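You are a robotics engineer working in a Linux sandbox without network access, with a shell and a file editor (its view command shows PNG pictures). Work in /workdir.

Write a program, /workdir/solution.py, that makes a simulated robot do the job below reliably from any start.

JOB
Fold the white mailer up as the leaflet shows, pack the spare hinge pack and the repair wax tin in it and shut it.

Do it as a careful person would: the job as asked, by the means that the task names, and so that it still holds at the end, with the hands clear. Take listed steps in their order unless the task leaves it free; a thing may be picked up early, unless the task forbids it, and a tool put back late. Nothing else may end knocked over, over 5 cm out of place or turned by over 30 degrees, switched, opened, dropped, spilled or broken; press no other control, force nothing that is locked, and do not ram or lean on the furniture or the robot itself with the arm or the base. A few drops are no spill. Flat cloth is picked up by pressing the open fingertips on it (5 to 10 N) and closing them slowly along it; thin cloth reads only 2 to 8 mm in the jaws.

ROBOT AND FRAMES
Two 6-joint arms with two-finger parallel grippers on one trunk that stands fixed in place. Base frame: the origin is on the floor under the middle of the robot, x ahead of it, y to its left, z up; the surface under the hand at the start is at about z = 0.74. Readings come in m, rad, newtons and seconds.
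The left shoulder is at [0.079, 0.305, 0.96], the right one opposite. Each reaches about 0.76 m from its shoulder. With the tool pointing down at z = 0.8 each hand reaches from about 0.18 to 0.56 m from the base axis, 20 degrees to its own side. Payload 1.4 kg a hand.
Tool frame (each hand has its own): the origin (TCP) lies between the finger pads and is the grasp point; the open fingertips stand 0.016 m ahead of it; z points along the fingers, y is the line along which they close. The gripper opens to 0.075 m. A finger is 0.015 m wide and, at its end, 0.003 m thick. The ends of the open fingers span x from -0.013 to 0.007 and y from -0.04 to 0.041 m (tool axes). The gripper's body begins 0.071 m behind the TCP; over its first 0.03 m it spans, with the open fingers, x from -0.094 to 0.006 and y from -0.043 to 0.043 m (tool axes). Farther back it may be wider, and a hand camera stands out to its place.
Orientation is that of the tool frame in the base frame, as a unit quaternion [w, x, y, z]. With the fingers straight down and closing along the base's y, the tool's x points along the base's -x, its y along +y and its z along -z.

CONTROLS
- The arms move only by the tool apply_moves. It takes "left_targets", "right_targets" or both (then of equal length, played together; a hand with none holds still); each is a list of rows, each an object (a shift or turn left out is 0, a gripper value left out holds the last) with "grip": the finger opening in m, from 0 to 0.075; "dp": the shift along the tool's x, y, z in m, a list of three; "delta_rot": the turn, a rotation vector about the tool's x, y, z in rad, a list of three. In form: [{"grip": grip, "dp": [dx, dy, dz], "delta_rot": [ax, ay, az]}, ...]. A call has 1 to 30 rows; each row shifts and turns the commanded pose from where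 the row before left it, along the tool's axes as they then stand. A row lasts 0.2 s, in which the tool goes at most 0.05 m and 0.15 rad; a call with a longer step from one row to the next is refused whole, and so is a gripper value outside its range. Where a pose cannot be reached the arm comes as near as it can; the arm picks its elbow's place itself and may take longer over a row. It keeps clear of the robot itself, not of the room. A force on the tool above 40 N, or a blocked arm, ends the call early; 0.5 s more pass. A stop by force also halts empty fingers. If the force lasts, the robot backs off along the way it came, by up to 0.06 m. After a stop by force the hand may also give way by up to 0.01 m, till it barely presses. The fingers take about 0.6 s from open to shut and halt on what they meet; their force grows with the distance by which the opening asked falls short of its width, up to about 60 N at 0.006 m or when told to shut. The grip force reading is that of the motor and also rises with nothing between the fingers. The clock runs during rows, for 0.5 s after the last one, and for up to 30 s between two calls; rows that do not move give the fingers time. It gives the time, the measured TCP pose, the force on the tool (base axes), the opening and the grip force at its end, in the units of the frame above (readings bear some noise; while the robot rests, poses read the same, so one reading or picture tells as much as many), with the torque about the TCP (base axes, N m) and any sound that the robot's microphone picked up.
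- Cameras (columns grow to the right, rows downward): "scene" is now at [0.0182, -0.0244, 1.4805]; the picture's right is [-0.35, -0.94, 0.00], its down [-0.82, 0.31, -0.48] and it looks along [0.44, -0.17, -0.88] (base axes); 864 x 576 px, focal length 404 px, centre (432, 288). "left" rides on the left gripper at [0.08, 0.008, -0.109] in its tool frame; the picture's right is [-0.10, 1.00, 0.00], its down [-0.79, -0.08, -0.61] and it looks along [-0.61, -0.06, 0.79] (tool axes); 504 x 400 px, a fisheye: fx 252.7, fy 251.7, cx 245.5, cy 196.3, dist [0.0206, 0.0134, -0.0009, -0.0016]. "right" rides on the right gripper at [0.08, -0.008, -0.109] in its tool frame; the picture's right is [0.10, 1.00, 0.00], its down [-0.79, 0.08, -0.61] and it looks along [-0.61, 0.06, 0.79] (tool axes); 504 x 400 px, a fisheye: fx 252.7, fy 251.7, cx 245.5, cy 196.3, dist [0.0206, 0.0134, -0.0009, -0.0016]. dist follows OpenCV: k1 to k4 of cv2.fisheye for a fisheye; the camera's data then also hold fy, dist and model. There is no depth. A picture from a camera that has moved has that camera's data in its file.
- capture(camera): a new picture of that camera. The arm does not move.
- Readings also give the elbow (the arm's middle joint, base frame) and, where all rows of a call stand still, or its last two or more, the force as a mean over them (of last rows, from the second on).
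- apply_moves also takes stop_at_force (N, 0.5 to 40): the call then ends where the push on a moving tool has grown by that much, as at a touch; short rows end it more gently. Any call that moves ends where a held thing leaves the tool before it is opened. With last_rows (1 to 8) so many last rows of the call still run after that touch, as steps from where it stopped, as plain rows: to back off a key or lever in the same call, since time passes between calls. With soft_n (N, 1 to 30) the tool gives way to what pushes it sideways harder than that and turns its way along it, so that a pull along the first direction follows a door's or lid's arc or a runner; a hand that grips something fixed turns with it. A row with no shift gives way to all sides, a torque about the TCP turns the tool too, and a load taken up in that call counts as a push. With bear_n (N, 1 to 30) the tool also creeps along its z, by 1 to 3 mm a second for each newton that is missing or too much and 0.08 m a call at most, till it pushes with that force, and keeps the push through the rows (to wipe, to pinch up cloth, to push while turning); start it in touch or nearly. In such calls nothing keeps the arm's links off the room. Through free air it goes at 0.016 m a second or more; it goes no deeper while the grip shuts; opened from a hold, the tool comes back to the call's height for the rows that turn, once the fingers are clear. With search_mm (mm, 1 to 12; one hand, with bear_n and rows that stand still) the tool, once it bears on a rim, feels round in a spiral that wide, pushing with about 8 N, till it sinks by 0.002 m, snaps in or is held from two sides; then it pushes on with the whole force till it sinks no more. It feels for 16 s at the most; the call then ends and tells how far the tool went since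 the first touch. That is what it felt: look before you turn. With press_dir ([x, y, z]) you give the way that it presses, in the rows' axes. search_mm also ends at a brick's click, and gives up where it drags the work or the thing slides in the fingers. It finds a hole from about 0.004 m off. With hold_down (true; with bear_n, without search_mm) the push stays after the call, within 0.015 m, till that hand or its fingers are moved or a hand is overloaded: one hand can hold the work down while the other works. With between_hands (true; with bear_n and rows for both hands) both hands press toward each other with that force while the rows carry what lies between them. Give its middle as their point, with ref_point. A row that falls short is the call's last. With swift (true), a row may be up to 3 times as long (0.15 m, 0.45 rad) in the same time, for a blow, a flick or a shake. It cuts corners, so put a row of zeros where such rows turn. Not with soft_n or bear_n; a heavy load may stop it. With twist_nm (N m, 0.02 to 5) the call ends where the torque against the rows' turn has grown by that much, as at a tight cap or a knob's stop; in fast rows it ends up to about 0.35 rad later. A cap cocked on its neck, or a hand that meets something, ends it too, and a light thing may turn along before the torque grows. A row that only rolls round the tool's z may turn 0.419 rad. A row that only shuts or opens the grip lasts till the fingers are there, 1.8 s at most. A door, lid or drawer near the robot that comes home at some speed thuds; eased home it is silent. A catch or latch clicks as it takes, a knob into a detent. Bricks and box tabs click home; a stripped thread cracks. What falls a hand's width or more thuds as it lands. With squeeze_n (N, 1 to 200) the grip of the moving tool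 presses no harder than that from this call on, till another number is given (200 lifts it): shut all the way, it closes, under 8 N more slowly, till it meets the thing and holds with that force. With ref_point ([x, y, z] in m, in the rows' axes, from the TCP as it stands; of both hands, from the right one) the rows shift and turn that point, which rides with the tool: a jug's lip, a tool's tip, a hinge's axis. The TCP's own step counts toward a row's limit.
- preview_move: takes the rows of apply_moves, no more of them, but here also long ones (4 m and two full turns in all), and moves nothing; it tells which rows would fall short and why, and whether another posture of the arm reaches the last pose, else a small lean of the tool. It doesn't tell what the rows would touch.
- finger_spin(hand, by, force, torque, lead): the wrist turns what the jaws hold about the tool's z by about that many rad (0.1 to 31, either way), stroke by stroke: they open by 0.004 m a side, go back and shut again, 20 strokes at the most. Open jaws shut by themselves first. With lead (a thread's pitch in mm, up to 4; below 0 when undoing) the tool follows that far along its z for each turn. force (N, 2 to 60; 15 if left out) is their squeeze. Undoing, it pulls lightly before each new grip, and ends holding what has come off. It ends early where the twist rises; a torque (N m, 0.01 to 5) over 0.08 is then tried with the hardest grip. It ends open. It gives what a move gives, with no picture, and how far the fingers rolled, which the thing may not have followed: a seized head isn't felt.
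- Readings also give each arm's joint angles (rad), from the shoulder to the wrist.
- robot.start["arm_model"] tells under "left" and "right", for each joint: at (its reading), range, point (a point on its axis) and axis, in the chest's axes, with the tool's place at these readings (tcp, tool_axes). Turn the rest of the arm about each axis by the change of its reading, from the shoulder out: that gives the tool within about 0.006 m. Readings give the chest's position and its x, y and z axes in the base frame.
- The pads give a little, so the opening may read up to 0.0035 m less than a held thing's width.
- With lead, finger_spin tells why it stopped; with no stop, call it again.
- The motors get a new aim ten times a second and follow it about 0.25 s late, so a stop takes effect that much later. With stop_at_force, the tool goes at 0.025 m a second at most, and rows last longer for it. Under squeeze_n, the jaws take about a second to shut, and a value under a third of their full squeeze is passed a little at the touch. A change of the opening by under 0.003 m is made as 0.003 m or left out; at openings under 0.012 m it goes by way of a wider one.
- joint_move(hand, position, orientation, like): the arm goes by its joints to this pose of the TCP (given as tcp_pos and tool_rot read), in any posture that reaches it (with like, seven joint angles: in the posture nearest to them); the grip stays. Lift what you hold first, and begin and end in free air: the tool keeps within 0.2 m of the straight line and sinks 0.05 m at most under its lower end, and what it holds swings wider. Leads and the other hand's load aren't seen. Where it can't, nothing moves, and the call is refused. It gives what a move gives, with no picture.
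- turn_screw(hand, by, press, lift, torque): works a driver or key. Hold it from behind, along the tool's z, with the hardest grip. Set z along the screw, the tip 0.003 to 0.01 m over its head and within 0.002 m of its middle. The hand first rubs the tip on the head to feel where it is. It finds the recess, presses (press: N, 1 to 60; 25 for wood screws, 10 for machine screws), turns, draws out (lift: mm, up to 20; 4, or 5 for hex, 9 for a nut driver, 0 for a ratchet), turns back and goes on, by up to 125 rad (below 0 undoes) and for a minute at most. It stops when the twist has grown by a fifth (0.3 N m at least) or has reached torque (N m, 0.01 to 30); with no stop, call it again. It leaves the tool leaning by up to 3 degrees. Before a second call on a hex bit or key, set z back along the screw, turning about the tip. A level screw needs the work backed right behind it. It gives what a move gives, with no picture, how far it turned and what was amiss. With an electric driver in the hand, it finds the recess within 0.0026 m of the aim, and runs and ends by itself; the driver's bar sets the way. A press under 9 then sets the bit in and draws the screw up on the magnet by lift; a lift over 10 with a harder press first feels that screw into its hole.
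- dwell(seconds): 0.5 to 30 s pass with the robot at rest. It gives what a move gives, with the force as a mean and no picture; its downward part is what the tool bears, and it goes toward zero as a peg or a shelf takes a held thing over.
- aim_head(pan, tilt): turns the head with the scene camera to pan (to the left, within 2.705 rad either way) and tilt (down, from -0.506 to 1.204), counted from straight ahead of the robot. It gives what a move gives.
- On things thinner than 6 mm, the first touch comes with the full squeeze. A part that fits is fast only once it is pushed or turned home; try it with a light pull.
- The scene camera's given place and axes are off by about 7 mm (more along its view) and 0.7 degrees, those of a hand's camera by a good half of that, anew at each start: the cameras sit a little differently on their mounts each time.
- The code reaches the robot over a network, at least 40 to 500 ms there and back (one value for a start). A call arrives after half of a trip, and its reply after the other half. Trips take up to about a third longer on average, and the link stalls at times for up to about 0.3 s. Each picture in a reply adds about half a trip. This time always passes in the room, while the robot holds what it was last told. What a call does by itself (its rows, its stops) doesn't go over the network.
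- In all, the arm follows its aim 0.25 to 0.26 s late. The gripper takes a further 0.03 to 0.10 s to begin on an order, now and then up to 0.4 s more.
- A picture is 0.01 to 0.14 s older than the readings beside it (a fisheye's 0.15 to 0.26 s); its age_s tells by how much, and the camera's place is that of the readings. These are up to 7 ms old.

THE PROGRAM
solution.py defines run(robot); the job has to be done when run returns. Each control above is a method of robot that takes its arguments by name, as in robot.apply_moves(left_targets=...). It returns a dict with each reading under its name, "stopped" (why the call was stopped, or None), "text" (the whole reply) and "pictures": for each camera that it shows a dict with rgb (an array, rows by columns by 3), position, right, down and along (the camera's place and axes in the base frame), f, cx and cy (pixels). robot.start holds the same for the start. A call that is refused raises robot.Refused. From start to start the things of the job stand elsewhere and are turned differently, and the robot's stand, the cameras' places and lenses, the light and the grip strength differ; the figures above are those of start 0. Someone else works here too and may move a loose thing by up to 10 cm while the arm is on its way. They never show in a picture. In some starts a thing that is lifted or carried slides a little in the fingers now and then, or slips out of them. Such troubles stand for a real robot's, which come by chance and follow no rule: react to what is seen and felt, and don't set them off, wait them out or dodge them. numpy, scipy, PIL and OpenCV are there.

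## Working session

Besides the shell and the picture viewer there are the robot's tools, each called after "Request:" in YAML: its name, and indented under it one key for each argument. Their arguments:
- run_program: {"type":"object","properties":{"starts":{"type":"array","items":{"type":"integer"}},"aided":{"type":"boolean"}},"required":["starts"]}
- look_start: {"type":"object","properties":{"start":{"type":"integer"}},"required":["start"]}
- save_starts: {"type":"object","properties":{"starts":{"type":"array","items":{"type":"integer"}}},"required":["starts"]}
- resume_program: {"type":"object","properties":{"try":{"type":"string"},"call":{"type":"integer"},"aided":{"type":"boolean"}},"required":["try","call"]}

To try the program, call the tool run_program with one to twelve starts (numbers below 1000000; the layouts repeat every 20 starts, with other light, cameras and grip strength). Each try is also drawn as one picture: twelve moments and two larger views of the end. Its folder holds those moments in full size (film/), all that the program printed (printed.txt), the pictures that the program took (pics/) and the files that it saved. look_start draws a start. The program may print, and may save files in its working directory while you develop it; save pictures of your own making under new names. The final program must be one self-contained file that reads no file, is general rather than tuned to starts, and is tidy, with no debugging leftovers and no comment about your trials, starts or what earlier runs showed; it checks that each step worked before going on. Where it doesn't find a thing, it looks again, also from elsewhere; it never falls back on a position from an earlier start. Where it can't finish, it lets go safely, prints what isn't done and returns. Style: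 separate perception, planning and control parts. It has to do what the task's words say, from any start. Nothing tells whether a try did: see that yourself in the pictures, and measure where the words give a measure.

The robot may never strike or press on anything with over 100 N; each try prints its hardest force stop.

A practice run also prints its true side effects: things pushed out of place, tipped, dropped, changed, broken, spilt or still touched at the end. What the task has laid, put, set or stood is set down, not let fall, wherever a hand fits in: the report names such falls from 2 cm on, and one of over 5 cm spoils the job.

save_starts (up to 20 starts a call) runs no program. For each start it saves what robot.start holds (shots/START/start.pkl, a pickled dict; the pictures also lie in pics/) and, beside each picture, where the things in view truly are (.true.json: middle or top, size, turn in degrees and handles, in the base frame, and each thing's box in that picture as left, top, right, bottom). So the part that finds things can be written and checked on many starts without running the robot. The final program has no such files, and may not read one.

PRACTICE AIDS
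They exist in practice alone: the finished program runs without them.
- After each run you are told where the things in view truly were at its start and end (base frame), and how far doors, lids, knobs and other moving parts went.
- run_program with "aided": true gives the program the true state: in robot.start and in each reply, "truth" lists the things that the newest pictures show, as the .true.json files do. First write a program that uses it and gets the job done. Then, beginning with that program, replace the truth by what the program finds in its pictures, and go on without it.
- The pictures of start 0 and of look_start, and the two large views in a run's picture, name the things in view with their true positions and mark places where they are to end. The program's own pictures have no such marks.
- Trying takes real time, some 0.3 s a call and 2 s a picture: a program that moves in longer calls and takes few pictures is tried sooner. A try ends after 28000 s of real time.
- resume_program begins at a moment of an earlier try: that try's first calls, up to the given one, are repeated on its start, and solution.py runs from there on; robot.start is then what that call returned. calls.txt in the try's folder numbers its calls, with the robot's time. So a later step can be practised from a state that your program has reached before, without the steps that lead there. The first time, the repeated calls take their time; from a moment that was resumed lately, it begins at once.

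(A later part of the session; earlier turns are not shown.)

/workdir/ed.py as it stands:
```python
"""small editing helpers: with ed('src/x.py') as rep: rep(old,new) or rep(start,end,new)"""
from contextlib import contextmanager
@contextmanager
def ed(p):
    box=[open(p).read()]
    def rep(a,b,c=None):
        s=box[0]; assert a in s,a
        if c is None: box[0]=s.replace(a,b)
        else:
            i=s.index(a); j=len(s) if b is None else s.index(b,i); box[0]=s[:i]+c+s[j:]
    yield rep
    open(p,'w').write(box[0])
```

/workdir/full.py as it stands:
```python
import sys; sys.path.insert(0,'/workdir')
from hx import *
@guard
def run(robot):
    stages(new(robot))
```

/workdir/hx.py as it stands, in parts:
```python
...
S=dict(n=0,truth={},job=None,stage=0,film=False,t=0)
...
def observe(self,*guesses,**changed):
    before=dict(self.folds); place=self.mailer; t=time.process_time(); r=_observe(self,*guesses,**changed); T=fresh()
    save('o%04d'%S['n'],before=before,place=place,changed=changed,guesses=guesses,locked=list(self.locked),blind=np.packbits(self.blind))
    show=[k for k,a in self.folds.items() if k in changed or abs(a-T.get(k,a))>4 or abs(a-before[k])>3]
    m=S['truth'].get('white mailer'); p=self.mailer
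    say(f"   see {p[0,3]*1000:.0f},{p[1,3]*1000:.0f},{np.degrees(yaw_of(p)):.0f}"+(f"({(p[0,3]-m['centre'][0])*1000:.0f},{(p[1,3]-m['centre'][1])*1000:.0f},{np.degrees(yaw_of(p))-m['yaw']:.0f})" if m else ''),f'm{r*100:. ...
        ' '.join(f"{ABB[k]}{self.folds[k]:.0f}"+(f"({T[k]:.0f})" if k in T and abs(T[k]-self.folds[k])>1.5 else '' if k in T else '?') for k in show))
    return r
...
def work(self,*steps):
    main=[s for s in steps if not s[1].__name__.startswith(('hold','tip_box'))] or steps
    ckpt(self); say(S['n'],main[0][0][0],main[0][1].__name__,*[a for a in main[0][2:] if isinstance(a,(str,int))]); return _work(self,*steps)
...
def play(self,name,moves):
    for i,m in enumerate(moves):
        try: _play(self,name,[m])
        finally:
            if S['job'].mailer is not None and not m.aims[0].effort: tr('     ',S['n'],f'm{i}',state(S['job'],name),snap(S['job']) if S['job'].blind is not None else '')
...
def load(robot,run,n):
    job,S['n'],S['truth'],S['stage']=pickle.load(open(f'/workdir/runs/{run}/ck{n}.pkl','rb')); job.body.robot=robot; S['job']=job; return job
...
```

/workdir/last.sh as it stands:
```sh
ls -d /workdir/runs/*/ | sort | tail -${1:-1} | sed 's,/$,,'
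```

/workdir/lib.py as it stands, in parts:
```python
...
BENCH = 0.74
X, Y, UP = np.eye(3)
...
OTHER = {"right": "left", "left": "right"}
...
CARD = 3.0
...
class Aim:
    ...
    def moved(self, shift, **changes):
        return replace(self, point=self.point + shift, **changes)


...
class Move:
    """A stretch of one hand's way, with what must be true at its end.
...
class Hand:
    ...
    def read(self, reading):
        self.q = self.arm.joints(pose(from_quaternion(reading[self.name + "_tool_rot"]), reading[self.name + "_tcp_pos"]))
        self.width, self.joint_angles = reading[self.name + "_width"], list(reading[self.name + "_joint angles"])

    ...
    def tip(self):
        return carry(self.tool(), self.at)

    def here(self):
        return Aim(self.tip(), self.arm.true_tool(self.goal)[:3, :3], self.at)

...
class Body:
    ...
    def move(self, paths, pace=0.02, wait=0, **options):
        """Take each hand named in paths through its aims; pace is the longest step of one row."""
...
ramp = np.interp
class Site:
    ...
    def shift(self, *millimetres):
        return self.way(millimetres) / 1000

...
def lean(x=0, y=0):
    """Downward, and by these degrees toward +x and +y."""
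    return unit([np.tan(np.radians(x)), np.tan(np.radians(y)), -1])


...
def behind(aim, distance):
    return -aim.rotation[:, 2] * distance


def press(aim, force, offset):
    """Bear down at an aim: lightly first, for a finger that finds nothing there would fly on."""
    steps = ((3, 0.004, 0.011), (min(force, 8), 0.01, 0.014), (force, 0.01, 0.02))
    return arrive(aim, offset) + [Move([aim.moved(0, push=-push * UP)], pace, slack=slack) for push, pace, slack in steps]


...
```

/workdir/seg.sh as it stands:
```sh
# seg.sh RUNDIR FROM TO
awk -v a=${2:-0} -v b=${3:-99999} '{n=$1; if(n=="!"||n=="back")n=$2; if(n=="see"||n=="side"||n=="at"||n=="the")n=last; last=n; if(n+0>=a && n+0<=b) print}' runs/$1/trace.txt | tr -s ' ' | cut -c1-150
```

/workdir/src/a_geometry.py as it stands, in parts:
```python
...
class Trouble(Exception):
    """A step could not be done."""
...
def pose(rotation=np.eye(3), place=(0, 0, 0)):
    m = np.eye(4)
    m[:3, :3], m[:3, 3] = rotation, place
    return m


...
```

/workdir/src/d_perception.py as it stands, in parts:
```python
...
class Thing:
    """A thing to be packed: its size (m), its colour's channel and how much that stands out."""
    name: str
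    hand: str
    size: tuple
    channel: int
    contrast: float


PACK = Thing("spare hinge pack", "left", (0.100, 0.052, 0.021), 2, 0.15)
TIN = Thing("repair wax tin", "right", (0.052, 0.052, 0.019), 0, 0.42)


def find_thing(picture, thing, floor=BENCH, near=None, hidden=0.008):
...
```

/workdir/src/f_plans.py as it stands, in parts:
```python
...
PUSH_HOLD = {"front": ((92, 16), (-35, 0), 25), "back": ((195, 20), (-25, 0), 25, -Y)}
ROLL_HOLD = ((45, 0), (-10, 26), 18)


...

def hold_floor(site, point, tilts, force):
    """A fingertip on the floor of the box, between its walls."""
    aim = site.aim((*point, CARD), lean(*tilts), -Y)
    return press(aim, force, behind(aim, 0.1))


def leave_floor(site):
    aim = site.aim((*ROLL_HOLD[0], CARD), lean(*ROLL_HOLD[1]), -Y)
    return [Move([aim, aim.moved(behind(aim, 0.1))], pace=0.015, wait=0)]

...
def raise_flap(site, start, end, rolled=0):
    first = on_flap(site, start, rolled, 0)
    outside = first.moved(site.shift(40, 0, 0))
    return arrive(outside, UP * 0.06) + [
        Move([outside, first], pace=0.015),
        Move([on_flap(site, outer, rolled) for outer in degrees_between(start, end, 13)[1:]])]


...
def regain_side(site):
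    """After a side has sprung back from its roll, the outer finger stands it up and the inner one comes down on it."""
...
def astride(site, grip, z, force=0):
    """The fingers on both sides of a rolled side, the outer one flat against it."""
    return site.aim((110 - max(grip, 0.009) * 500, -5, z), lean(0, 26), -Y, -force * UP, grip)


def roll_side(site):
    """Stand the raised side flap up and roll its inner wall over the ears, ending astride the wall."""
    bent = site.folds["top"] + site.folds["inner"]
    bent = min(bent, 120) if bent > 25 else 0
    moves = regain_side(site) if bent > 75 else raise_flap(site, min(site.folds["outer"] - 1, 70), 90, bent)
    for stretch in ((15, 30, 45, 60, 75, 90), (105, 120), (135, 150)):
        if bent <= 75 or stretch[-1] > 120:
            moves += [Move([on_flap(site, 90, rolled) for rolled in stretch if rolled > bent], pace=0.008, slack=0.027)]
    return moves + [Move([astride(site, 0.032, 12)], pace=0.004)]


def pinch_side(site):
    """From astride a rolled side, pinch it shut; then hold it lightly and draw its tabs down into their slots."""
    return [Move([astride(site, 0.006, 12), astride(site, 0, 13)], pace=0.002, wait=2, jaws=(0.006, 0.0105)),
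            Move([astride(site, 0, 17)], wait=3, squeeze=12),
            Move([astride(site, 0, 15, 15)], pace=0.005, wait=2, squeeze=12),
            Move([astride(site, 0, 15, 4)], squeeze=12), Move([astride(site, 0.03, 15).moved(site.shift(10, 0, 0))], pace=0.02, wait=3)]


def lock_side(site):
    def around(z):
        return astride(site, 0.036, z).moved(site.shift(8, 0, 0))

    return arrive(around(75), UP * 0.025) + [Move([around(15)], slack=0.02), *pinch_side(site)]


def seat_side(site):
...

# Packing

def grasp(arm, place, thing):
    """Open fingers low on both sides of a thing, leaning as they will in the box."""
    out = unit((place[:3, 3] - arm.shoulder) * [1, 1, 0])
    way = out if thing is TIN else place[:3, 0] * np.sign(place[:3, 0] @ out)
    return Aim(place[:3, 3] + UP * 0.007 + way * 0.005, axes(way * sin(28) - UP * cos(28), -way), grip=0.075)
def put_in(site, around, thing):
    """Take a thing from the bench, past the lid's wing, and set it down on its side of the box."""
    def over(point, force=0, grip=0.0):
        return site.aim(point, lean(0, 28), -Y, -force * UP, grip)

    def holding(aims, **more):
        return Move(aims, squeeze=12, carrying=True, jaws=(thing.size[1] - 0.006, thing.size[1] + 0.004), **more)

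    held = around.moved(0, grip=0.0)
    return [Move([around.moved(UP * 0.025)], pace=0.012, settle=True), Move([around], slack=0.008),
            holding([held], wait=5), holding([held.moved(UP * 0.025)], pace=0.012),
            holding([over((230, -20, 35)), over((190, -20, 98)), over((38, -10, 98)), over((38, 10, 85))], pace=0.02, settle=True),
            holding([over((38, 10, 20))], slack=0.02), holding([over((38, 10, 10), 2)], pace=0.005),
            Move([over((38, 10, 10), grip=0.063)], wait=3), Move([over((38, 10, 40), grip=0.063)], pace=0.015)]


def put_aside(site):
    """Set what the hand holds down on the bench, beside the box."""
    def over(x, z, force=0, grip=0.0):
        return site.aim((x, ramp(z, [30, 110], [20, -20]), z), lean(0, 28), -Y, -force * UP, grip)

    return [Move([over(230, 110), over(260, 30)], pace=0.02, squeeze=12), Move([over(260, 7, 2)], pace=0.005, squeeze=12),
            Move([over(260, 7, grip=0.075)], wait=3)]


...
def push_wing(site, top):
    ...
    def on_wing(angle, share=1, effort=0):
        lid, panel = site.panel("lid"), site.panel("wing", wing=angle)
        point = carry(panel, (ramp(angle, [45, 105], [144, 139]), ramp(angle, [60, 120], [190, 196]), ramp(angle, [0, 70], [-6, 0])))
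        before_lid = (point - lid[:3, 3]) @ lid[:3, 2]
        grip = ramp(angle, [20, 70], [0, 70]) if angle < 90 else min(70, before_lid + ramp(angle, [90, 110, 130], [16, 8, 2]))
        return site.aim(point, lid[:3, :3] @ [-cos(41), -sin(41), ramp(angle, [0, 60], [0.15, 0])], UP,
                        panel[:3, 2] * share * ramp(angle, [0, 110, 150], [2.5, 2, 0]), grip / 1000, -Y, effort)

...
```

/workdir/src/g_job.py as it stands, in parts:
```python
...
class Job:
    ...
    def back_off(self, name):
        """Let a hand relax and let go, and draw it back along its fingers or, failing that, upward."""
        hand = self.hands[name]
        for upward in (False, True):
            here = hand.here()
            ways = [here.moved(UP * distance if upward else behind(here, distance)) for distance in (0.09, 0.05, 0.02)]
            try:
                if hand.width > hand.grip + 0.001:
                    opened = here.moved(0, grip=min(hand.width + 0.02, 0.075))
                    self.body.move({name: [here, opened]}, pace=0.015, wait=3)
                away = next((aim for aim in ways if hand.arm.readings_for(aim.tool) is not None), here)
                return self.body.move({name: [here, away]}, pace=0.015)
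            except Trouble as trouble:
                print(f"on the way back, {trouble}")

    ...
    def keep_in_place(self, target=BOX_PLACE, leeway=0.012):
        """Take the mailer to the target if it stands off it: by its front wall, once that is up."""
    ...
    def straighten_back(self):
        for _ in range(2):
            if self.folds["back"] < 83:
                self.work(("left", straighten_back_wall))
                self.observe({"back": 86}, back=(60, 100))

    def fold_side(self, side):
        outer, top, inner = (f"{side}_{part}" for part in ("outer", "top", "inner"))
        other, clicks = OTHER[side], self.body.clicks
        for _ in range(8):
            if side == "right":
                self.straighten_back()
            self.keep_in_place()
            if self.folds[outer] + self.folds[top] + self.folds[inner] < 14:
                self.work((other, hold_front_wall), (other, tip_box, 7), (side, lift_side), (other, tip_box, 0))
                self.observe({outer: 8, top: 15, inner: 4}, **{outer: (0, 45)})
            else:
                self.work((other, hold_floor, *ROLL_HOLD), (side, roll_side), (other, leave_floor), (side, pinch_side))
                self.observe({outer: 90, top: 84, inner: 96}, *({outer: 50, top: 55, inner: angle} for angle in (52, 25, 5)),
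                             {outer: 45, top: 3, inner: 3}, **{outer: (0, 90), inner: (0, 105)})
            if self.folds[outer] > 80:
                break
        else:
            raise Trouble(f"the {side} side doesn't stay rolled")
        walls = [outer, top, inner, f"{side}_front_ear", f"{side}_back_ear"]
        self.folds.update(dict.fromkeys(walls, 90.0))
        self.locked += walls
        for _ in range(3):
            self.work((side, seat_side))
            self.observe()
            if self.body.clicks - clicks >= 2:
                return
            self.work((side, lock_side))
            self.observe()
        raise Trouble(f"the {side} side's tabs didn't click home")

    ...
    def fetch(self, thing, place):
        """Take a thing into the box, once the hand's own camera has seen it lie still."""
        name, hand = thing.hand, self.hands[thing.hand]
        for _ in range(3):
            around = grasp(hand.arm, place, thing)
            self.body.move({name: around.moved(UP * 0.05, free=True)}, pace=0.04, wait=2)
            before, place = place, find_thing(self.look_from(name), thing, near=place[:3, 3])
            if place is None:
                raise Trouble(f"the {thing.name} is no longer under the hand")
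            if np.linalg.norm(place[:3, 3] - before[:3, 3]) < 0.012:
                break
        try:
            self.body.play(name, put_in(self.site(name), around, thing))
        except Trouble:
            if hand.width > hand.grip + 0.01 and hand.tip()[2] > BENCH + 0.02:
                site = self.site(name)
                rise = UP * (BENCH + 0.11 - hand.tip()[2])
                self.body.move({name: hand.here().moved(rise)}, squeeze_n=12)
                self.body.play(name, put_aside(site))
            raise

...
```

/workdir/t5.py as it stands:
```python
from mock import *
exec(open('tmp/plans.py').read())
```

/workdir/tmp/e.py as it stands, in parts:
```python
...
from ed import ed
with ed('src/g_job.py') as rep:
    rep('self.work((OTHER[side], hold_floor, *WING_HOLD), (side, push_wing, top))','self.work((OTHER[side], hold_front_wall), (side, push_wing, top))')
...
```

```bash
cd /workdir && sh seg.sh 077_start1 326 366 | grep -v " l\["; echo; sh seg.sh 077_start12 280 322| grep -v " l\["; echo; sh seg.sh 077_start5 330 348| grep -v " l\["; echo; sh seg.sh 077_start1 746 808| grep -v " l\["; echo; sh seg.sh 077_start9 232 283| grep -v " l\["
```

```text
 328 m1 r[147,95,11] m[-1,-1,-1] P[0,0,0] F[0,-5,2] w0.0 
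 330 m2 r[58,53,28] m[-10,12,9] P[-1,2,0] F[3,-1,2] w0.0 
 331 m3 r[53,66,25] m[-8,12,9] P[0,2,0] F[2,-3,1] w0.0 
 332 m4 r[133,31,20] m[0,1,0] P[0,0,0] F[0,-4,2] w0.0 
 see 390,10,-88(-2,2,0) m62 B83? rw6? rbe31?
342 r push_back_ear
 351 m0 r[206,69,64] m[1,5,0] P[0,0,0] F[-1,-5,1] w0.0 
 352 m1 r[154,65,16] m[-1,-1,0] P[0,0,0] F[1,-1,1] w0.0 
 354 m2 r[61,50,27] m[-7,8,8] P[-1,2,0] F[3,-4,2] w0.0 
 355 m3 r[55,63,25] m[-7,9,8] P[0,2,0] F[1,-4,2] w0.0 
 356 m4 r[132,32,22] m[-1,2,2] P[0,0,0] F[0,-4,0] w0.0 
 see 392,12,-87(-1,2,-0) m59 B75? rbe91?
366 l hold_front_wall

 281 m0 r[199,102,61] m[1,4,0] P[0,0,0] F[-1,-7,1] w0.0 
 283 m1 r[149,96,12] m[2,1,0] P[0,0,0] F[1,0,2] w0.0 
 285 m2 r[60,53,28] m[-8,11,9] P[-1,2,0] F[2,-3,2] w0.0 
 286 m3 r[53,64,26] m[-8,9,9] P[0,2,0] F[1,-4,2] w0.0 
 287 m4 r[131,29,18] m[-2,-1,-1] P[0,0,0] F[-1,-4,1] w0.0 
 see 390,10,-89(-1,-2,-1) m85 B83? rw5? rbe30?
297 r push_back_ear
 305 m0 r[207,66,64] m[1,1,0] P[0,0,0] F[-1,-5,1] w0.0 
 308 m1 r[155,67,15] m[0,0,-1] P[0,0,0] F[0,-4,2] w0.0 
 310 m2 r[63,49,24] m[-5,7,5] P[-1,2,0] F[4,-3,2] w0.0 
 311 m3 r[55,61,23] m[-6,7,6] P[0,2,0] F[2,-5,2] w0.0 
 312 m4 r[131,29,19] m[-2,-1,-1] P[0,0,0] F[0,-4,3] w0.0 
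 see 393,16,-87(-1,-2,-1) m84 B74? rbe85?
322 l hold_front_wall

 334 m0 r[198,101,60] m[0,3,-1] P[0,0,0] F[-1,-6,0] w0.0 
 335 m1 r[147,95,13] m[-1,0,1] P[0,0,0] F[0,0,2] w0.0 
 337 m2 r[62,51,26] m[-6,10,8] P[-1,2,0] F[4,-3,1] w0.0 
 338 m3 r[55,65,26] m[-7,11,9] P[0,2,0] F[2,-5,2] w0.0 
 339 m4 r[132,33,21] m[-1,2,1] P[0,0,0] F[-1,-4,2] w0.0 
 see 393,1,-89(2,7,-0) m76 B73? rbe91?

 747 m0 r[204,81,143] m[1,-2,-2] P[0,0,0] F[-1,-6,0] w0.0 
 749 m1 r[142,83,125] m[0,1,1] P[0,0,0] F[0,1,-2] w0.0 
 751 r[143,67,126] m[-1,-3,1] P[0,0,0] F[-1,0,-2] w0.0 
 752 r[143,61,126] m[1,3,0] P[0,0,0] F[1,5,-2] w4.0 
 754 r[138,47,127] m[0,1,1] P[-2,-1,0] F[1,0,0] w22.5 
 756 r[129,38,126] m[0,1,-1] P[-2,-4,0] F[4,3,2] w41.8 
 758 r[118,29,127] m[-1,-2,0] P[-4,-1,0] F[2,5,-1] w61.3 
 761 r[112,35,130] m[4,7,1] P[-5,-2,-1] F[5,4,2] w69.8 
 764 r[108,40,130] m[10,12,0] P[-5,-1,-1] F[8,2,2] w59.5 
 767 r[99,48,131] m[12,18,-1] P[-4,-1,-1] F[10,6,2] w51.7 
 see 384,0,-91(-1,1,0) m73 rw32(30)
777 r push_wing
 784 m0 r[204,57,145] m[1,0,0] P[0,0,0] F[-1,-5,1] w0.0 
 785 m1 r[143,56,124] m[0,-1,-1] P[0,0,0] F[2,4,-2] w0.0 
 787 r[137,43,126] m[-2,-1,1] P[0,-1,0] F[1,-1,-3] w16.1 
 788 r[134,35,125] m[2,2,1] P[-1,0,0] F[3,5,-2] w36.7 
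 790 r[121,25,124] m[0,-1,0] P[-2,-1,-1] F[3,0,1] w57.3 
 791 r[109,25,125] m[0,4,0] P[-1,-1,0] F[4,-2,1] w70.1 
 793 r[98,18,127] m[0,-3,0] P[-3,1,0] F[3,4,-2] w61.1 
 794 r[87,24,129] m[-1,1,0] P[-2,1,0] F[3,4,-1] w52.4 
 795 m3 r[78,28,130] m[1,2,0] P[-1,1,0] F[2,4,-1] w43.3 
 796 m4 r[70,38,130] m[1,5,-1] P[-1,1,0] F[2,-3,1] w33.9 
 797 m5 r[64,45,129] m[3,4,-1] P[0,0,0] F[3,-4,1] w26.0 
 798 m6 r[60,58,130] m[4,3,-1] P[0,0,0] F[2,-4,1] w11.4 
 799 m7 r[146,4,146] m[0,-2,0] P[0,0,0] F[0,3,-2] w69.8 
 see 385,1,-91(-2,2,-0) m64 rw89

 234 m0 r[176,86,38] m[2,-6,-2] P[0,0,0] F[1,-4,-1] w70.2 
 236 m1 r[173,93,8] m[-1,1,0] P[0,0,0] F[1,-5,1] w70.2 
 237 m2 r[176,89,-1] m[2,-3,-1] P[0,0,-2] F[-1,-1,7] w70.2 
 238 m3 r[163,90,0] m[-5,-2,0] P[-5,0,-2] F[5,-5,3] w70.6 
 239 m4 r[163,90,0] m[-5,-2,0] P[-5,0,0] F[5,-3,1] w70.6 
 240 m5 r[121,96,57] m[-7,4,-2] P[-2,0,-1] F[4,-4,0] w70.2 
 241 m6 r[183,91,64] m[0,-1,-2] P[0,0,0] F[-3,5,-1] w70.2 
 242 m7 r[125,105,24] m[2,-1,1] P[0,0,0] F[1,0,-2] w12.5 
 243 m8 r[126,105,23] m[3,-1,0] P[0,0,0] F[0,0,-2] w0.0 
 see 354,-1,-98(1,2,0) m74 B-1? rbe9?
252 r lift_wall back
 262 m0 r[177,88,39] m[3,-4,-1] P[0,0,0] F[2,-4,1] w69.8 
 263 m1 r[173,91,9] m[-1,-1,1] P[0,0,0] F[0,1,2] w69.8 
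 264 m2 r[173,90,-1] m[-1,-2,-1] P[0,0,-2] F[0,-2,5] w69.8 
 265 m3 r[160,88,0] m[-8,-4,0] P[-5,0,-2] F[7,-4,2] w70.6 
 266 m4 r[160,88,1] m[-8,-4,1] P[-5,0,0] F[6,-4,2] w70.6 
 267 m5 r[121,95,58] m[-7,3,-2] P[-2,0,-1] F[4,-4,-1] w69.8 
 268 m6 r[182,92,65] m[-2,0,0] P[0,0,0] F[-2,5,-1] w69.8 
 269 m7 r[125,108,21] m[2,2,-2] P[0,0,0] F[0,0,-3] w12.1 
 270 m8 r[122,109,24] m[-1,3,1] P[0,0,0] F[-1,4,-3] w2.0 
 272 m9 r[122,62,47] m[0,0,1] P[0,0,0] F[0,1,3] w2.0 
 274 m10 r[166,66,86] m[0,1,1] P[0,0,0] F[0,4,-1] w20.3 
 275 m11 r[145,77,48] m[-2,3,2] P[0,0,0] F[2,0,-2] w0.0 
 see 355,-1,-98(2,2,0) m72 B22? rbe12(21)
```

```bash
cd /workdir && python - <<'E'
from ed import ed
import re
s=open('src/f_plans.py').read()
a=s.index('def pinch_side(site):'); b=s.index('def lock_side(site):')
s=s[:a]+'''def pinch_side(site):
    """From astride a rolled side, pinch it shut; then take it lightly and draw its tabs down into their slots.

    The jaws leave wide open, for a side that springs back would grip them and come along.
    """
    def lightly(z, force=0, grip=0.0, **more):
        return Move([replace(astride(site, 0, z, force), grip=grip)], squeeze=13, **more)

    return [Move([astride(site, 0.006, 12), astride(site, 0, 13)], pace=0.002, wait=2),
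            lightly(19, grip=0.012, wait=2), lightly(19, wait=5),
            lightly(17, 8, pace=0.005), lightly(15, 16, pace=0.005), lightly(15, 4),
            Move([astride(site, 0.075, 15).moved(site.shift(40, 0, 0))], pace=0.02, wait=3)]


'''+s[b:]
open('src/f_plans.py','w').write(s)
with ed('src/f_plans.py') as rep:
    rep('''    bent = site.folds["top"] + site.folds["inner"]
    bent = min(bent, 120) if bent > 25 else 0
    moves = regain_side(site) if bent > 75 else raise_flap(site, min(site.folds["outer"] - 1, 70), 90, bent)
''','''    outer, bent = site.folds["outer"], site.folds["top"] + site.folds["inner"]
    outer, bent = (outer - 1, min(bent, 120)) if bent > 25 else (outer + bent / 2 - 3, 0)
    moves = regain_side(site) if bent > 75 else raise_flap(site, min(outer, 70), 90, bent)
''')
    rep("Move([over((38, 10, 10), grip=0.063)], wait=3), Move","Move([over((38, 10, 10), grip=0.063)], wait=3, squeeze=GENTLE), Move")
    rep("return Move(aims, squeeze=12, carrying=True, jaws=(thing.size[1] - 0.006, thing.size[1] + 0.004), **more)","return Move(aims, squeeze=GENTLE, carrying=True, jaws=thing.in_jaws, **more)")
    rep('''    return [Move([over(230, 110), over(260, 30)], pace=0.02, squeeze=12), Move([over(260, 7, 2)], pace=0.005, squeeze=12),
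            Move([over(260, 7, grip=0.075)], wait=3)]
''','''    return [Move(aims, pace, wait=2, squeeze=GENTLE) for aims, pace in (
        ([over(230, 110), over(260, 30)], 0.02), ([over(260, 8, 1)], 0.005), ([over(260, 10, grip=0.075)], 0.01))]
''')
    rep("# Packing\n\n","# Packing\n\nGENTLE = 12\n\n\n")
    rep('''        before_lid = (point - lid[:3, 3]) @ lid[:3, 2]
''','''        point += lid[:3, 2] * ramp(angle, [15, 45, 75, 105], [0, 6, 6, 0])  # the lid gives way
        before_lid = (point - lid[:3, 3]) @ lid[:3, 2]
''')
with ed('src/d_perception.py') as rep:
    rep('''    contrast: float

''','''    contrast: float

    @property
    def in_jaws(self):
        return self.size[1] - 0.006, self.size[1] + 0.004

''')
s=open('src/g_job.py').read()
a=s.index('    def fold_side(self, side):'); b=s.index('    # Packing')
s=s[:a]+'''    def observe_side(self, side):
        """Whether a side stands rolled; if it doesn't, the folds tell how far it has sprung back."""
        outer, top, inner = (f"{side}_{part}" for part in ("outer", "top", "inner"))
        shapes = ((90, 84, 96), (50, 55, 52), (50, 55, 25), (50, 55, 5), (45, 3, 3))
        self.observe(*(dict(zip((outer, top, inner), shape)) for shape in shapes), **{outer: (0, 90), inner: (0, 105)})
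        return self.folds[outer] > 80

    def fold_side(self, side):
        outer, top, inner = flap = [f"{side}_{part}" for part in ("outer", "top", "inner")]
        other, clicks = OTHER[side], self.body.clicks
        for _ in range(10):
            if self.folds[outer] > 80:
                self.work((side, lock_side))
            else:
                if side == "right":
                    self.straighten_back()
                self.keep_in_place()
                if sum(self.folds[part] for part in flap) < 14:
                    self.work((other, hold_front_wall), (other, tip_box, 7), (side, lift_side), (other, tip_box, 0))
                    self.observe({outer: 8, top: 15, inner: 4}, **{outer: (0, 45)})
                    continue
                self.work((other, hold_floor), (side, roll_side), (other, leave_floor), (side, pinch_side))
            if self.observe_side(side):
                self.work((side, seat_side))
                if self.observe_side(side) and self.body.clicks - clicks >= 2:
                    walls = [*flap, f"{side}_front_ear", f"{side}_back_ear"]
                    self.folds.update(dict.fromkeys(walls, 90.0))
                    self.locked += walls
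                    return self.observe()
        raise Trouble(f"the {side} side's tabs didn't click home")

'''+s[b:]
open('src/g_job.py','w').write(s)
with ed('src/g_job.py') as rep:
    rep("opened = here.moved(0, grip=min(hand.width + 0.02, 0.075))","opened = here.moved(0, grip=0.075 if hand.width > 0.006 and hand.grip < 0.006 else hand.width + 0.02)")
    rep('''            if hand.width > hand.grip + 0.01 and hand.tip()[2] > BENCH + 0.02:
                site = self.site(name)
                rise = UP * (BENCH + 0.11 - hand.tip()[2])
                self.body.move({name: hand.here().moved(rise)}, squeeze_n=12)
                self.body.play(name, put_aside(site))
''','''            height = hand.tip()[2] - BENCH
            if thing.in_jaws[0] < hand.width < thing.in_jaws[1] and height > 0.02:
                self.body.move({name: hand.here().moved(UP * (0.11 - height))}, squeeze_n=GENTLE)
                self.body.play(name, put_aside(self.site(name)))
''')
with ed('src/f_plans.py') as rep:
    rep("ROLL_HOLD = ((45, 0), (-10, 26), 18)\n","")
    rep('''def hold_floor(site, point, tilts, force):
    """A fingertip on the floor of the box, between its walls."""
    aim = site.aim((*point, CARD), lean(*tilts), -Y)
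    return press(aim, force, behind(aim, 0.1))


def leave_floor(site):
    aim = site.aim((*ROLL_HOLD[0], CARD), lean(*ROLL_HOLD[1]), -Y)
''','''def on_floor(site):
    """A fingertip on the floor of the box, between its walls."""
    return site.aim((45, 0, CARD), lean(-10, 26), -Y)


def hold_floor(site):
    aim = on_floor(site)
    return press(aim, 18, behind(aim, 0.1))


def leave_floor(site):
    aim = on_floor(site)
''')
E
sh build.sh; python -c "import lib"; cat tmp/plans.py | cut -c1-220
cat > solution.py <<'E'
import sys; sys.path.insert(0,'/workdir')
from hx import *
@guard
def run(robot):
    job=load(robot,'077_start3',422)
    def pinch(site):
        S['film']=True
        return [Move([astride(site, 0.006, 12), astride(site, 0, 13)], pace=0.002, wait=4, squeeze=10), pinch_side(site)[-1]]
    job.work(('left', hold_floor), ('right', roll_side), ('left', leave_floor), ('right', pinch))
    job.observe_side('right')
    job.fold_side('right')
E
```

```text
A=WALL_PLACES['front']; B=WALL_PLACES['back']; L,R_='left','right'
trial('lift front',[(L,hold_flat,*LIFT_HOLD['front']),(R_,lift_wall,'front')],'rfe F',A,after=dict(front=20))
trial('push front',[(L,hold_flat,*PUSH_HOLD['front']),(R_,push_front_wall,155)],'F',A,front=20,after=dict(front=88))
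W_=dict(front=88,right_front_ear=-22,left_front_ear=-25)
trial('shift1',[(L,hold_front_wall,B)],'F',A,**W_)
trial('lift back',[(L,hold_flat,*LIFT_HOLD['back']),(R_,lift_wall,'back')],'rbe B',B,after=dict(back=23),**W_)
trial('push back',[(L,hold_flat,*PUSH_HOLD['back']),(R_,push_back_wall,155)],'L B rw',B,back=23,after=dict(back=84),**W_)
W_['back']=82
trial('shift2',[(L,hold_front_wall,BOX_PLACE)],'F',B,**W_)
trial('back ear',[(L,hold_front_wall),(R_,push_back_ear,170)],'rbe F',after=dict(right_back_ear=93,back=72),**W_)
W_['right_back_ear']=93; W_['back']=72
trial('front ear',[(L,hold_front_wall),(R_,push_front_ear,170)],'rfe F',after=dict(right_front_ear=93),**W_)
W_.update({f'{s}_{w}_ear':93 for s in SIDES for w in('front','back')})
H=(L,hold_floor,*ROLL_HOLD); ROLL=[H,(R_,roll_side),(L,leave_floor),(R_,pinch_side)]
trial('straighten',[(R_,straighten_back_wall)],'rbe',after=dict(back=85),**W_)
W_['back']=85
trial('lift side',[(L,hold_front_wall),(L,tip_box,7),(R_,lift_side),(L,tip_box,0)],'ri F',after=dict(right_outer=13),**W_)
trial('roll side',ROLL,'ri ro rt rfe rbe',right_outer=13,after=sides('right'),**W_)
trial('reroll',ROLL,'ri ro rt rfe rbe',right_outer=50,right_top=56,right_inner=50,after=sides('right'),**W_)
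trial('reroll2',ROLL,'ri ro rt rfe rbe',right_outer=46,right_top=45,right_inner=5,after=sides('right'),**W_)
W_.update(sides('right','left'),back=88)
trial('seat',[(R_,seat_side)],'rt',**W_)
trial('lock',[(R_,lock_side)],'rt ri ro',**W_)
for th,yaw in ((PACK,0),(PACK,1),(PACK,-1.2),(TIN,0)):
  trial('pack',[(th.hand,lambda s:put_in(s,grasp(J[0].hands[th.hand].arm,on_bench(.41,-.43*SIDES[th.hand],yaw),th),th))],'',**W_)
trial('aside',[(R_,put_aside)],'',**W_)
trial('wing',[(R_,hold_front_wall),(L,push_wing,170)],'lw F',after=dict(left_wing=93),**W_)
W_.update(left_wing=93,right_wing=93)
trial('tuck',[(L,hold_side_wall),(R_,bend_tuck,85)],'T',after=dict(tuck=45),**W_)
trial('shut',[(L,hold_side_wall),(R_,shut_lid)],'T L lw rw',tuck=45,after=dict(lid=91,tuck=98),**W_)
trial('reshut',[(L,hold_side_wall),(R_,shut_lid)],'T L lw rw',tuck=58,lid=48,after=dict(lid=91,tuck=98),**W_)
trial('view',[(R_,side_view)],'',tuck=98,lid=90,**W_)
```

Request:
resume_program:
  try: "077_start3"
  call: 422
  aided: true

```text
start 3: the program ran to its end; ended at 1052 s after 103 calls; force stops 0; side effects: none; picture: runs/082_start3/film.png
truly, at the start (base frame, m): white mailer middle [0.368, 0.092, 0.741], turned -108.0 degrees; spare hinge pack middle [0.538, 0.346, 0.75], turned 157.0 degrees; white mailer inside top [0.372, 0.09, 0.743], turned -108.0 degrees; repair wax tin middle [0.377, -0.23, 0.749], turned 2.0 degrees; white mailer right front ear middle [0.233, -0.006, 0.741], turned to -0.0 degrees (shut 90.0, open 0.0); white mailer right outer wall middle [0.324, -0.042, 0.741], turned to 0.0 degrees (shut 90.0, open 0.0); white mailer right wall top middle [0.313, -0.076, 0.741], turned to 0.0 degrees (shut 90.0, open 0.0); white mailer right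 inner wall middle [0.301, -0.11, 0.741], turned to 0.0 degrees (shut 90.0, open 0.0); white mailer front wall middle [0.274, 0.123, 0.741], turned to 0.0 degrees (shut 90.0, open 0.0); white mailer right back ear middle [0.419, -0.067, 0.741], turned to 0.0 degrees (shut 90.0, open 0.0); white mailer back wall middle [0.462, 0.061, 0.741], turned to -0.0 degrees (shut 90.0, open 0.0); white mailer right lid wing middle [0.518, -0.086, 0.741], turned to 0.0 degrees (shut 90.0, open 0.0); white mailer left front ear middle [0.317, 0.25, 0.741], turned to -0.0 degrees (shut 90.0, open 0.0); white mailer left outer wall middle [0.412, 0.226, 0.741], turned to 0.0 degrees (shut 90.0, open 0.0); white mailer lid middle [0.555, 0.03, 0.741], turned to 0.0 degrees (shut 90.0, open 0.0); white mailer left inner wall middle [0.434, 0.293, 0.741], turned to 0.0 degrees (shut 90.0, open 0.0)
truly, at the end (base frame, m): white mailer middle [0.389, 0.008, 0.741], turned -89.0 degrees; spare hinge pack middle [0.411, 0.428, 0.75], turned 166.0 degrees; white mailer inside top [0.393, 0.009, 0.743], turned -89.0 degrees; repair wax tin middle [0.416, -0.432, 0.749], turned -30.0 degrees; white mailer left inner wall middle [0.384, 0.221, 0.742], turned to 0.3 degrees (shut 90.0, open 0.0); white mailer left wall top middle [0.385, 0.185, 0.742], turned to -0.3 degrees (shut 90.0, open 0.0); white mailer left outer wall middle [0.386, 0.149, 0.742], turned to 0.0 degrees (shut 90.0, open 0.0); white mailer left front ear middle [0.349, 0.112, 0.774], turned to 91.0 degrees (shut 90.0, open 0.0); white mailer left lid wing middle [0.457, 0.131, 0.873], turned to 1.2 degrees (shut 90.0, open 0.0)
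truly, parts that move: white mailer right front ear turns from 90 (shut) to 0 (open) degrees: -0 at the start, -0 to 90.4 on the way, 90 at the end; white mailer right outer wall turns from 90 (shut) to 0 (open) degrees: 0 at the start, 0 to 90.4 on the way, 89.6 at the end; white mailer right wall top turns from 90 (shut) to 0 (open) degrees: 0 at the start, 0 to 99 on the way, 90.1 at the end; white mailer right inner wall turns from 90 (shut) to 0 (open) degrees: 0 at the start, 0 to 108.4 on the way, 89.3 at the end; white mailer front wall turns from 90 (shut) to 0 (open) degrees: 0 at the start, 0 to 87.9 on the way, 87.9 at the end; white mailer right back ear turns from 90 (shut) to 0 (open) degrees: 0 at the start, 0 to 93.3 on the way, 89.5 at the end; white mailer back wall turns from 90 (shut) to 0 (open) degrees: -0 at the start, -0 to 87.9 on the way, 87.9 at the end; white mailer right lid wing turns from 90 (shut) to 0 (open) degrees: 0 at the start, 0 to 1.3 on the way, 1.3 at the end
```

```bash
cd /workdir; sh seg.sh $(basename $(./last.sh 1)) 439 | sed 's/lfe9. lbe8.//' | head -90
```

```text
 439 m0 l[55,-36,96] m[-5,8,5] P[0,0,0] F[-1,4,-1] w0.0 g41 
 440 m0 r[97,0,19] m[-9,5,6] P[0,0,0] F[-4,2,-1] w24.0 g8 ro89 rt91 ri72 lbe89 @395,6,741,-88
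 442 m1 r[105,-2,17] m[-7,3,2] P[0,0,0] F[-4,3,-2] w75.0 g0 ro86 rt77 ri51  @395,-10,741,-87
 back 444 r[103,-37,102] m[-2,4,4] P[0,0,0] F[1,1,-3] w75.0 g0 rfe89 ro51 rt57 ri38  @388,6,741,-89
 back 449 l[69,-72,180] m[-4,7,6] P[0,0,0] F[1,1,-3] w0.0 g41 rfe89 ri38  @388,6,741,-89
 see 387,4,-90(-1,-2,-1) m80 ro51? rt52(57) ri45(38)
454 r roll_side
 456 m0 l[66,-52,89] m[6,-9,-2] P[0,0,0] F[1,0,2] w0.0 g41 rfe89 ri38 lbe89 @388,6,741,-89
 460 m1 l[46,-2,10] m[0,1,0] P[0,0,0] F[0,0,2] w0.0 g41 rfe89 ri38 lbe89 @388,6,741,-89
 462 m2 l[45,0,7] m[0,0,4] P[0,0,-3] F[3,-6,10] w0.0 g41 rfe89 ri38 lbe89 @391,4,741,-89
 464 m3 l[45,0,6] m[0,0,3] P[0,0,-8] F[2,-5,15] w0.0 g41 rfe89 ri38 lbe89 @391,4,741,-89
 466 m4 l[46,-2,4] m[1,-2,1] P[0,0,-18] F[2,-6,25] w0.0 g41 rfe89 ri38 lbe89 @391,4,741,-89
 469 m0 r[176,-11,90] m[3,-6,-4] P[0,0,0] F[0,1,2] w71.9 g0 rfe89 rt57 ri38 lbe89 @391,4,741,-89
 471 m1 r[158,-5,51] m[2,0,-1] P[0,0,0] F[1,1,3] w71.9 g0 rfe89 rt57 ri38 lbe89 @391,4,741,-89
 473 m2 r[111,-6,58] m[1,-1,-1] P[-3,0,0] F[5,-3,2] w72.2 g1 ro90 rt57 ri38 lbe89 @391,4,741,-89
 475 m3 r[111,-6,58] m[1,-1,0] P[-2,0,0] F[5,-5,1] w54.8 g1 ro90 rt66 lbe89 @392,4,741,-89
 477 m4 r[74,-5,21] m[1,0,3] P[0,0,0] F[-1,0,4] w38.9 g1 ro90 rt90 ri60 lbe89 @392,4,741,-89
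 479 m5 r[96,-3,16] m[2,2,4] P[0,0,0] F[4,-5,4] w31.5 g1 ro90 rt94 ri65 lbe89 @392,4,741,-89
 481 m0 l[57,-37,98] m[-4,7,6] P[0,0,0] F[-2,3,-1] w0.0 g41 ro90 rt94 ri65 lbe89 @392,4,741,-89
 483 m0 r[100,-2,15] m[-6,3,2] P[0,0,0] F[-3,2,-1] w8.6 g38 ro90 rt72 ri108  @391,12,743,-89 tilt1
 485 m1 r[102,-5,18] m[-3,0,-1] P[0,0,0] F[-1,-1,-2] w11.7 g0 ro90 rt76 ri103  @390,10,741,-89
 487 m2 r[102,-5,19] m[-3,0,0] P[0,0,0] F[0,0,0] w9.2 g11 ro90 rt78 ri102  @390,9,742,-89
 489 m3 r[103,-7,18] m[-2,-2,1] P[0,0,-8] F[1,-5,10] w9.2 g11 ro90 rt78 ri102  @390,9,741,-89
 ! 491 heard: click, click
 491 m4 r[104,-10,9] m[-1,-5,-6] P[0,0,-16] F[-1,0,15] w9.2 g11 B87 ro90 rt81 ri99  @389,8,742,-89
 493 m5 r[104,-8,10] m[-2,-3,-5] P[0,0,-4] F[-1,-2,8] w9.2 g10 B87 ro90 rt81 ri99  @389,8,742,-89
 495 m6 r[108,-5,15] m[-4,0,0] P[0,0,0] F[-2,3,-2] w74.8 g0 B87 ro90 rt81 ri98  @389,8,741,-89
 back 497 r[107,-40,98] m[-1,4,3] P[0,0,0] F[1,2,-3] w74.8 g0 B87 ro90 rt81 ri98  @389,8,741,-89
 back 502 l[71,-74,181] m[-4,6,6] P[0,0,0] F[2,1,-4] w0.0 g40 B87 ro90 rt81 ri98  @389,8,741,-89
 see 388,7,-89(-1,-1,-0) m81 B87? ro88? rt84? ri21? lfe95(91) lbe103?
507 r seat_side
 509 m0 r[105,-20,118] m[1,0,-1] P[0,0,0] F[3,-3,0] w29.7 g0 rt81 ri98  @389,8,741,-89
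 511 m1 r[102,-10,77] m[-2,0,-1] P[0,0,0] F[-1,0,1] w29.7 g0 rt81 ri98  @389,8,741,-89
 513 m2 r[102,-11,72] m[-2,-3,2] P[0,0,-3] F[-1,-1,8] w29.7 g0 rt81 ri98  @389,8,741,-89
 515 m3 r[102,-12,72] m[-2,-4,2] P[0,0,-8] F[-1,-1,12] w29.7 g0 rt82 ri98  @389,8,741,-89
 517 m4 r[102,-14,69] m[-2,-6,-1] P[0,0,-20] F[-1,-3,25] w29.3 g0 rt90 ri89  @389,8,742,-89
 back 519 r[101,-30,159] m[-1,5,2] P[0,0,0] F[1,1,-2] w29.7 g0 rt90 ri89  @389,8,741,-89
 see 388,8,-89(-1,-0,-0) m81 ro88? ri21? lfe95(91)
 see 388,7,-89(-1,-1,0) m78 
```

```bash
cd /workdir && sed -i 's/H=(L,hold_floor,\*ROLL_HOLD)/H=(L,hold_floor)/' tmp/plans.py
python t5.py 'back ear' 'roll side' lock wing aside 2>&1 | cut -c1-260; python t7.py 'roll side' lock wing aside 2>&1 | cut -c1-200 | tail
```

```text
back ear
    back_off | l:F=-6(f26@0/8)
roll side
lock
    m2 | r:rfe=9(f38@5/7)
    m3 | r:rfe=-5(f38@9/10) r:rbe=0(f38@9/10)
    m4 | r:rfe=1(f38@0/1) r:rbe=8(f38@0/1)
    m5 | r:rfe=-5(f38@0/1) r:rbe=6(f38@0/1)
    m6 | r:rfe=-5(f38@0/4) r:rbe=4(f38@2/4)
    m7 | r:rfe=-5(f38@0/4) r:rbe=2(f38@3/4)
    m8 | r:rfe=-5(f38@0/3) r:rbe=2(f38@0/3)
aside
wing
    m0 | lq=4(q4)
    m4 | l:L=-1(f38@1/2)
    m5 | l:L=-1(f38@0/2)
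    m6 | l:L=-1(f38@0/4)
    m7 | l:L=-1(f38@0/9)
    back_off | r:F=-6(f26@0/8)
roll side    lplate=21(m0) rplate=10(m4)
lock         rplate=10(m7)
aside        rplate=29(out)
wing         llean=10(m0) lm6:q6 lm5:q6 lm0:q4
```

```bash
cd /workdir && cp full.py solution.py; cat > r.sh <<'E'
# compact logs of the last N runs
for d in $(./last.sh ${1:-1}); do echo; echo "== $(basename $d)"; tr -s ' ' < $d/printed.txt | sed 's/ see [-0-9,]*([-0-9,]*) m[0-9]*/:/; s/(the readings are.*//; s/; the commanded pose.*//' | paste -sd' ' | sed 's/  */ /g; s/push_//g; s/hold_front_wall/HFW/g; s/straighten_back_wall/SBW/g; s/heard: click, click/CLICK/g; s/?//g; s/_side//g'; done
E
```

```text
(no output)
```

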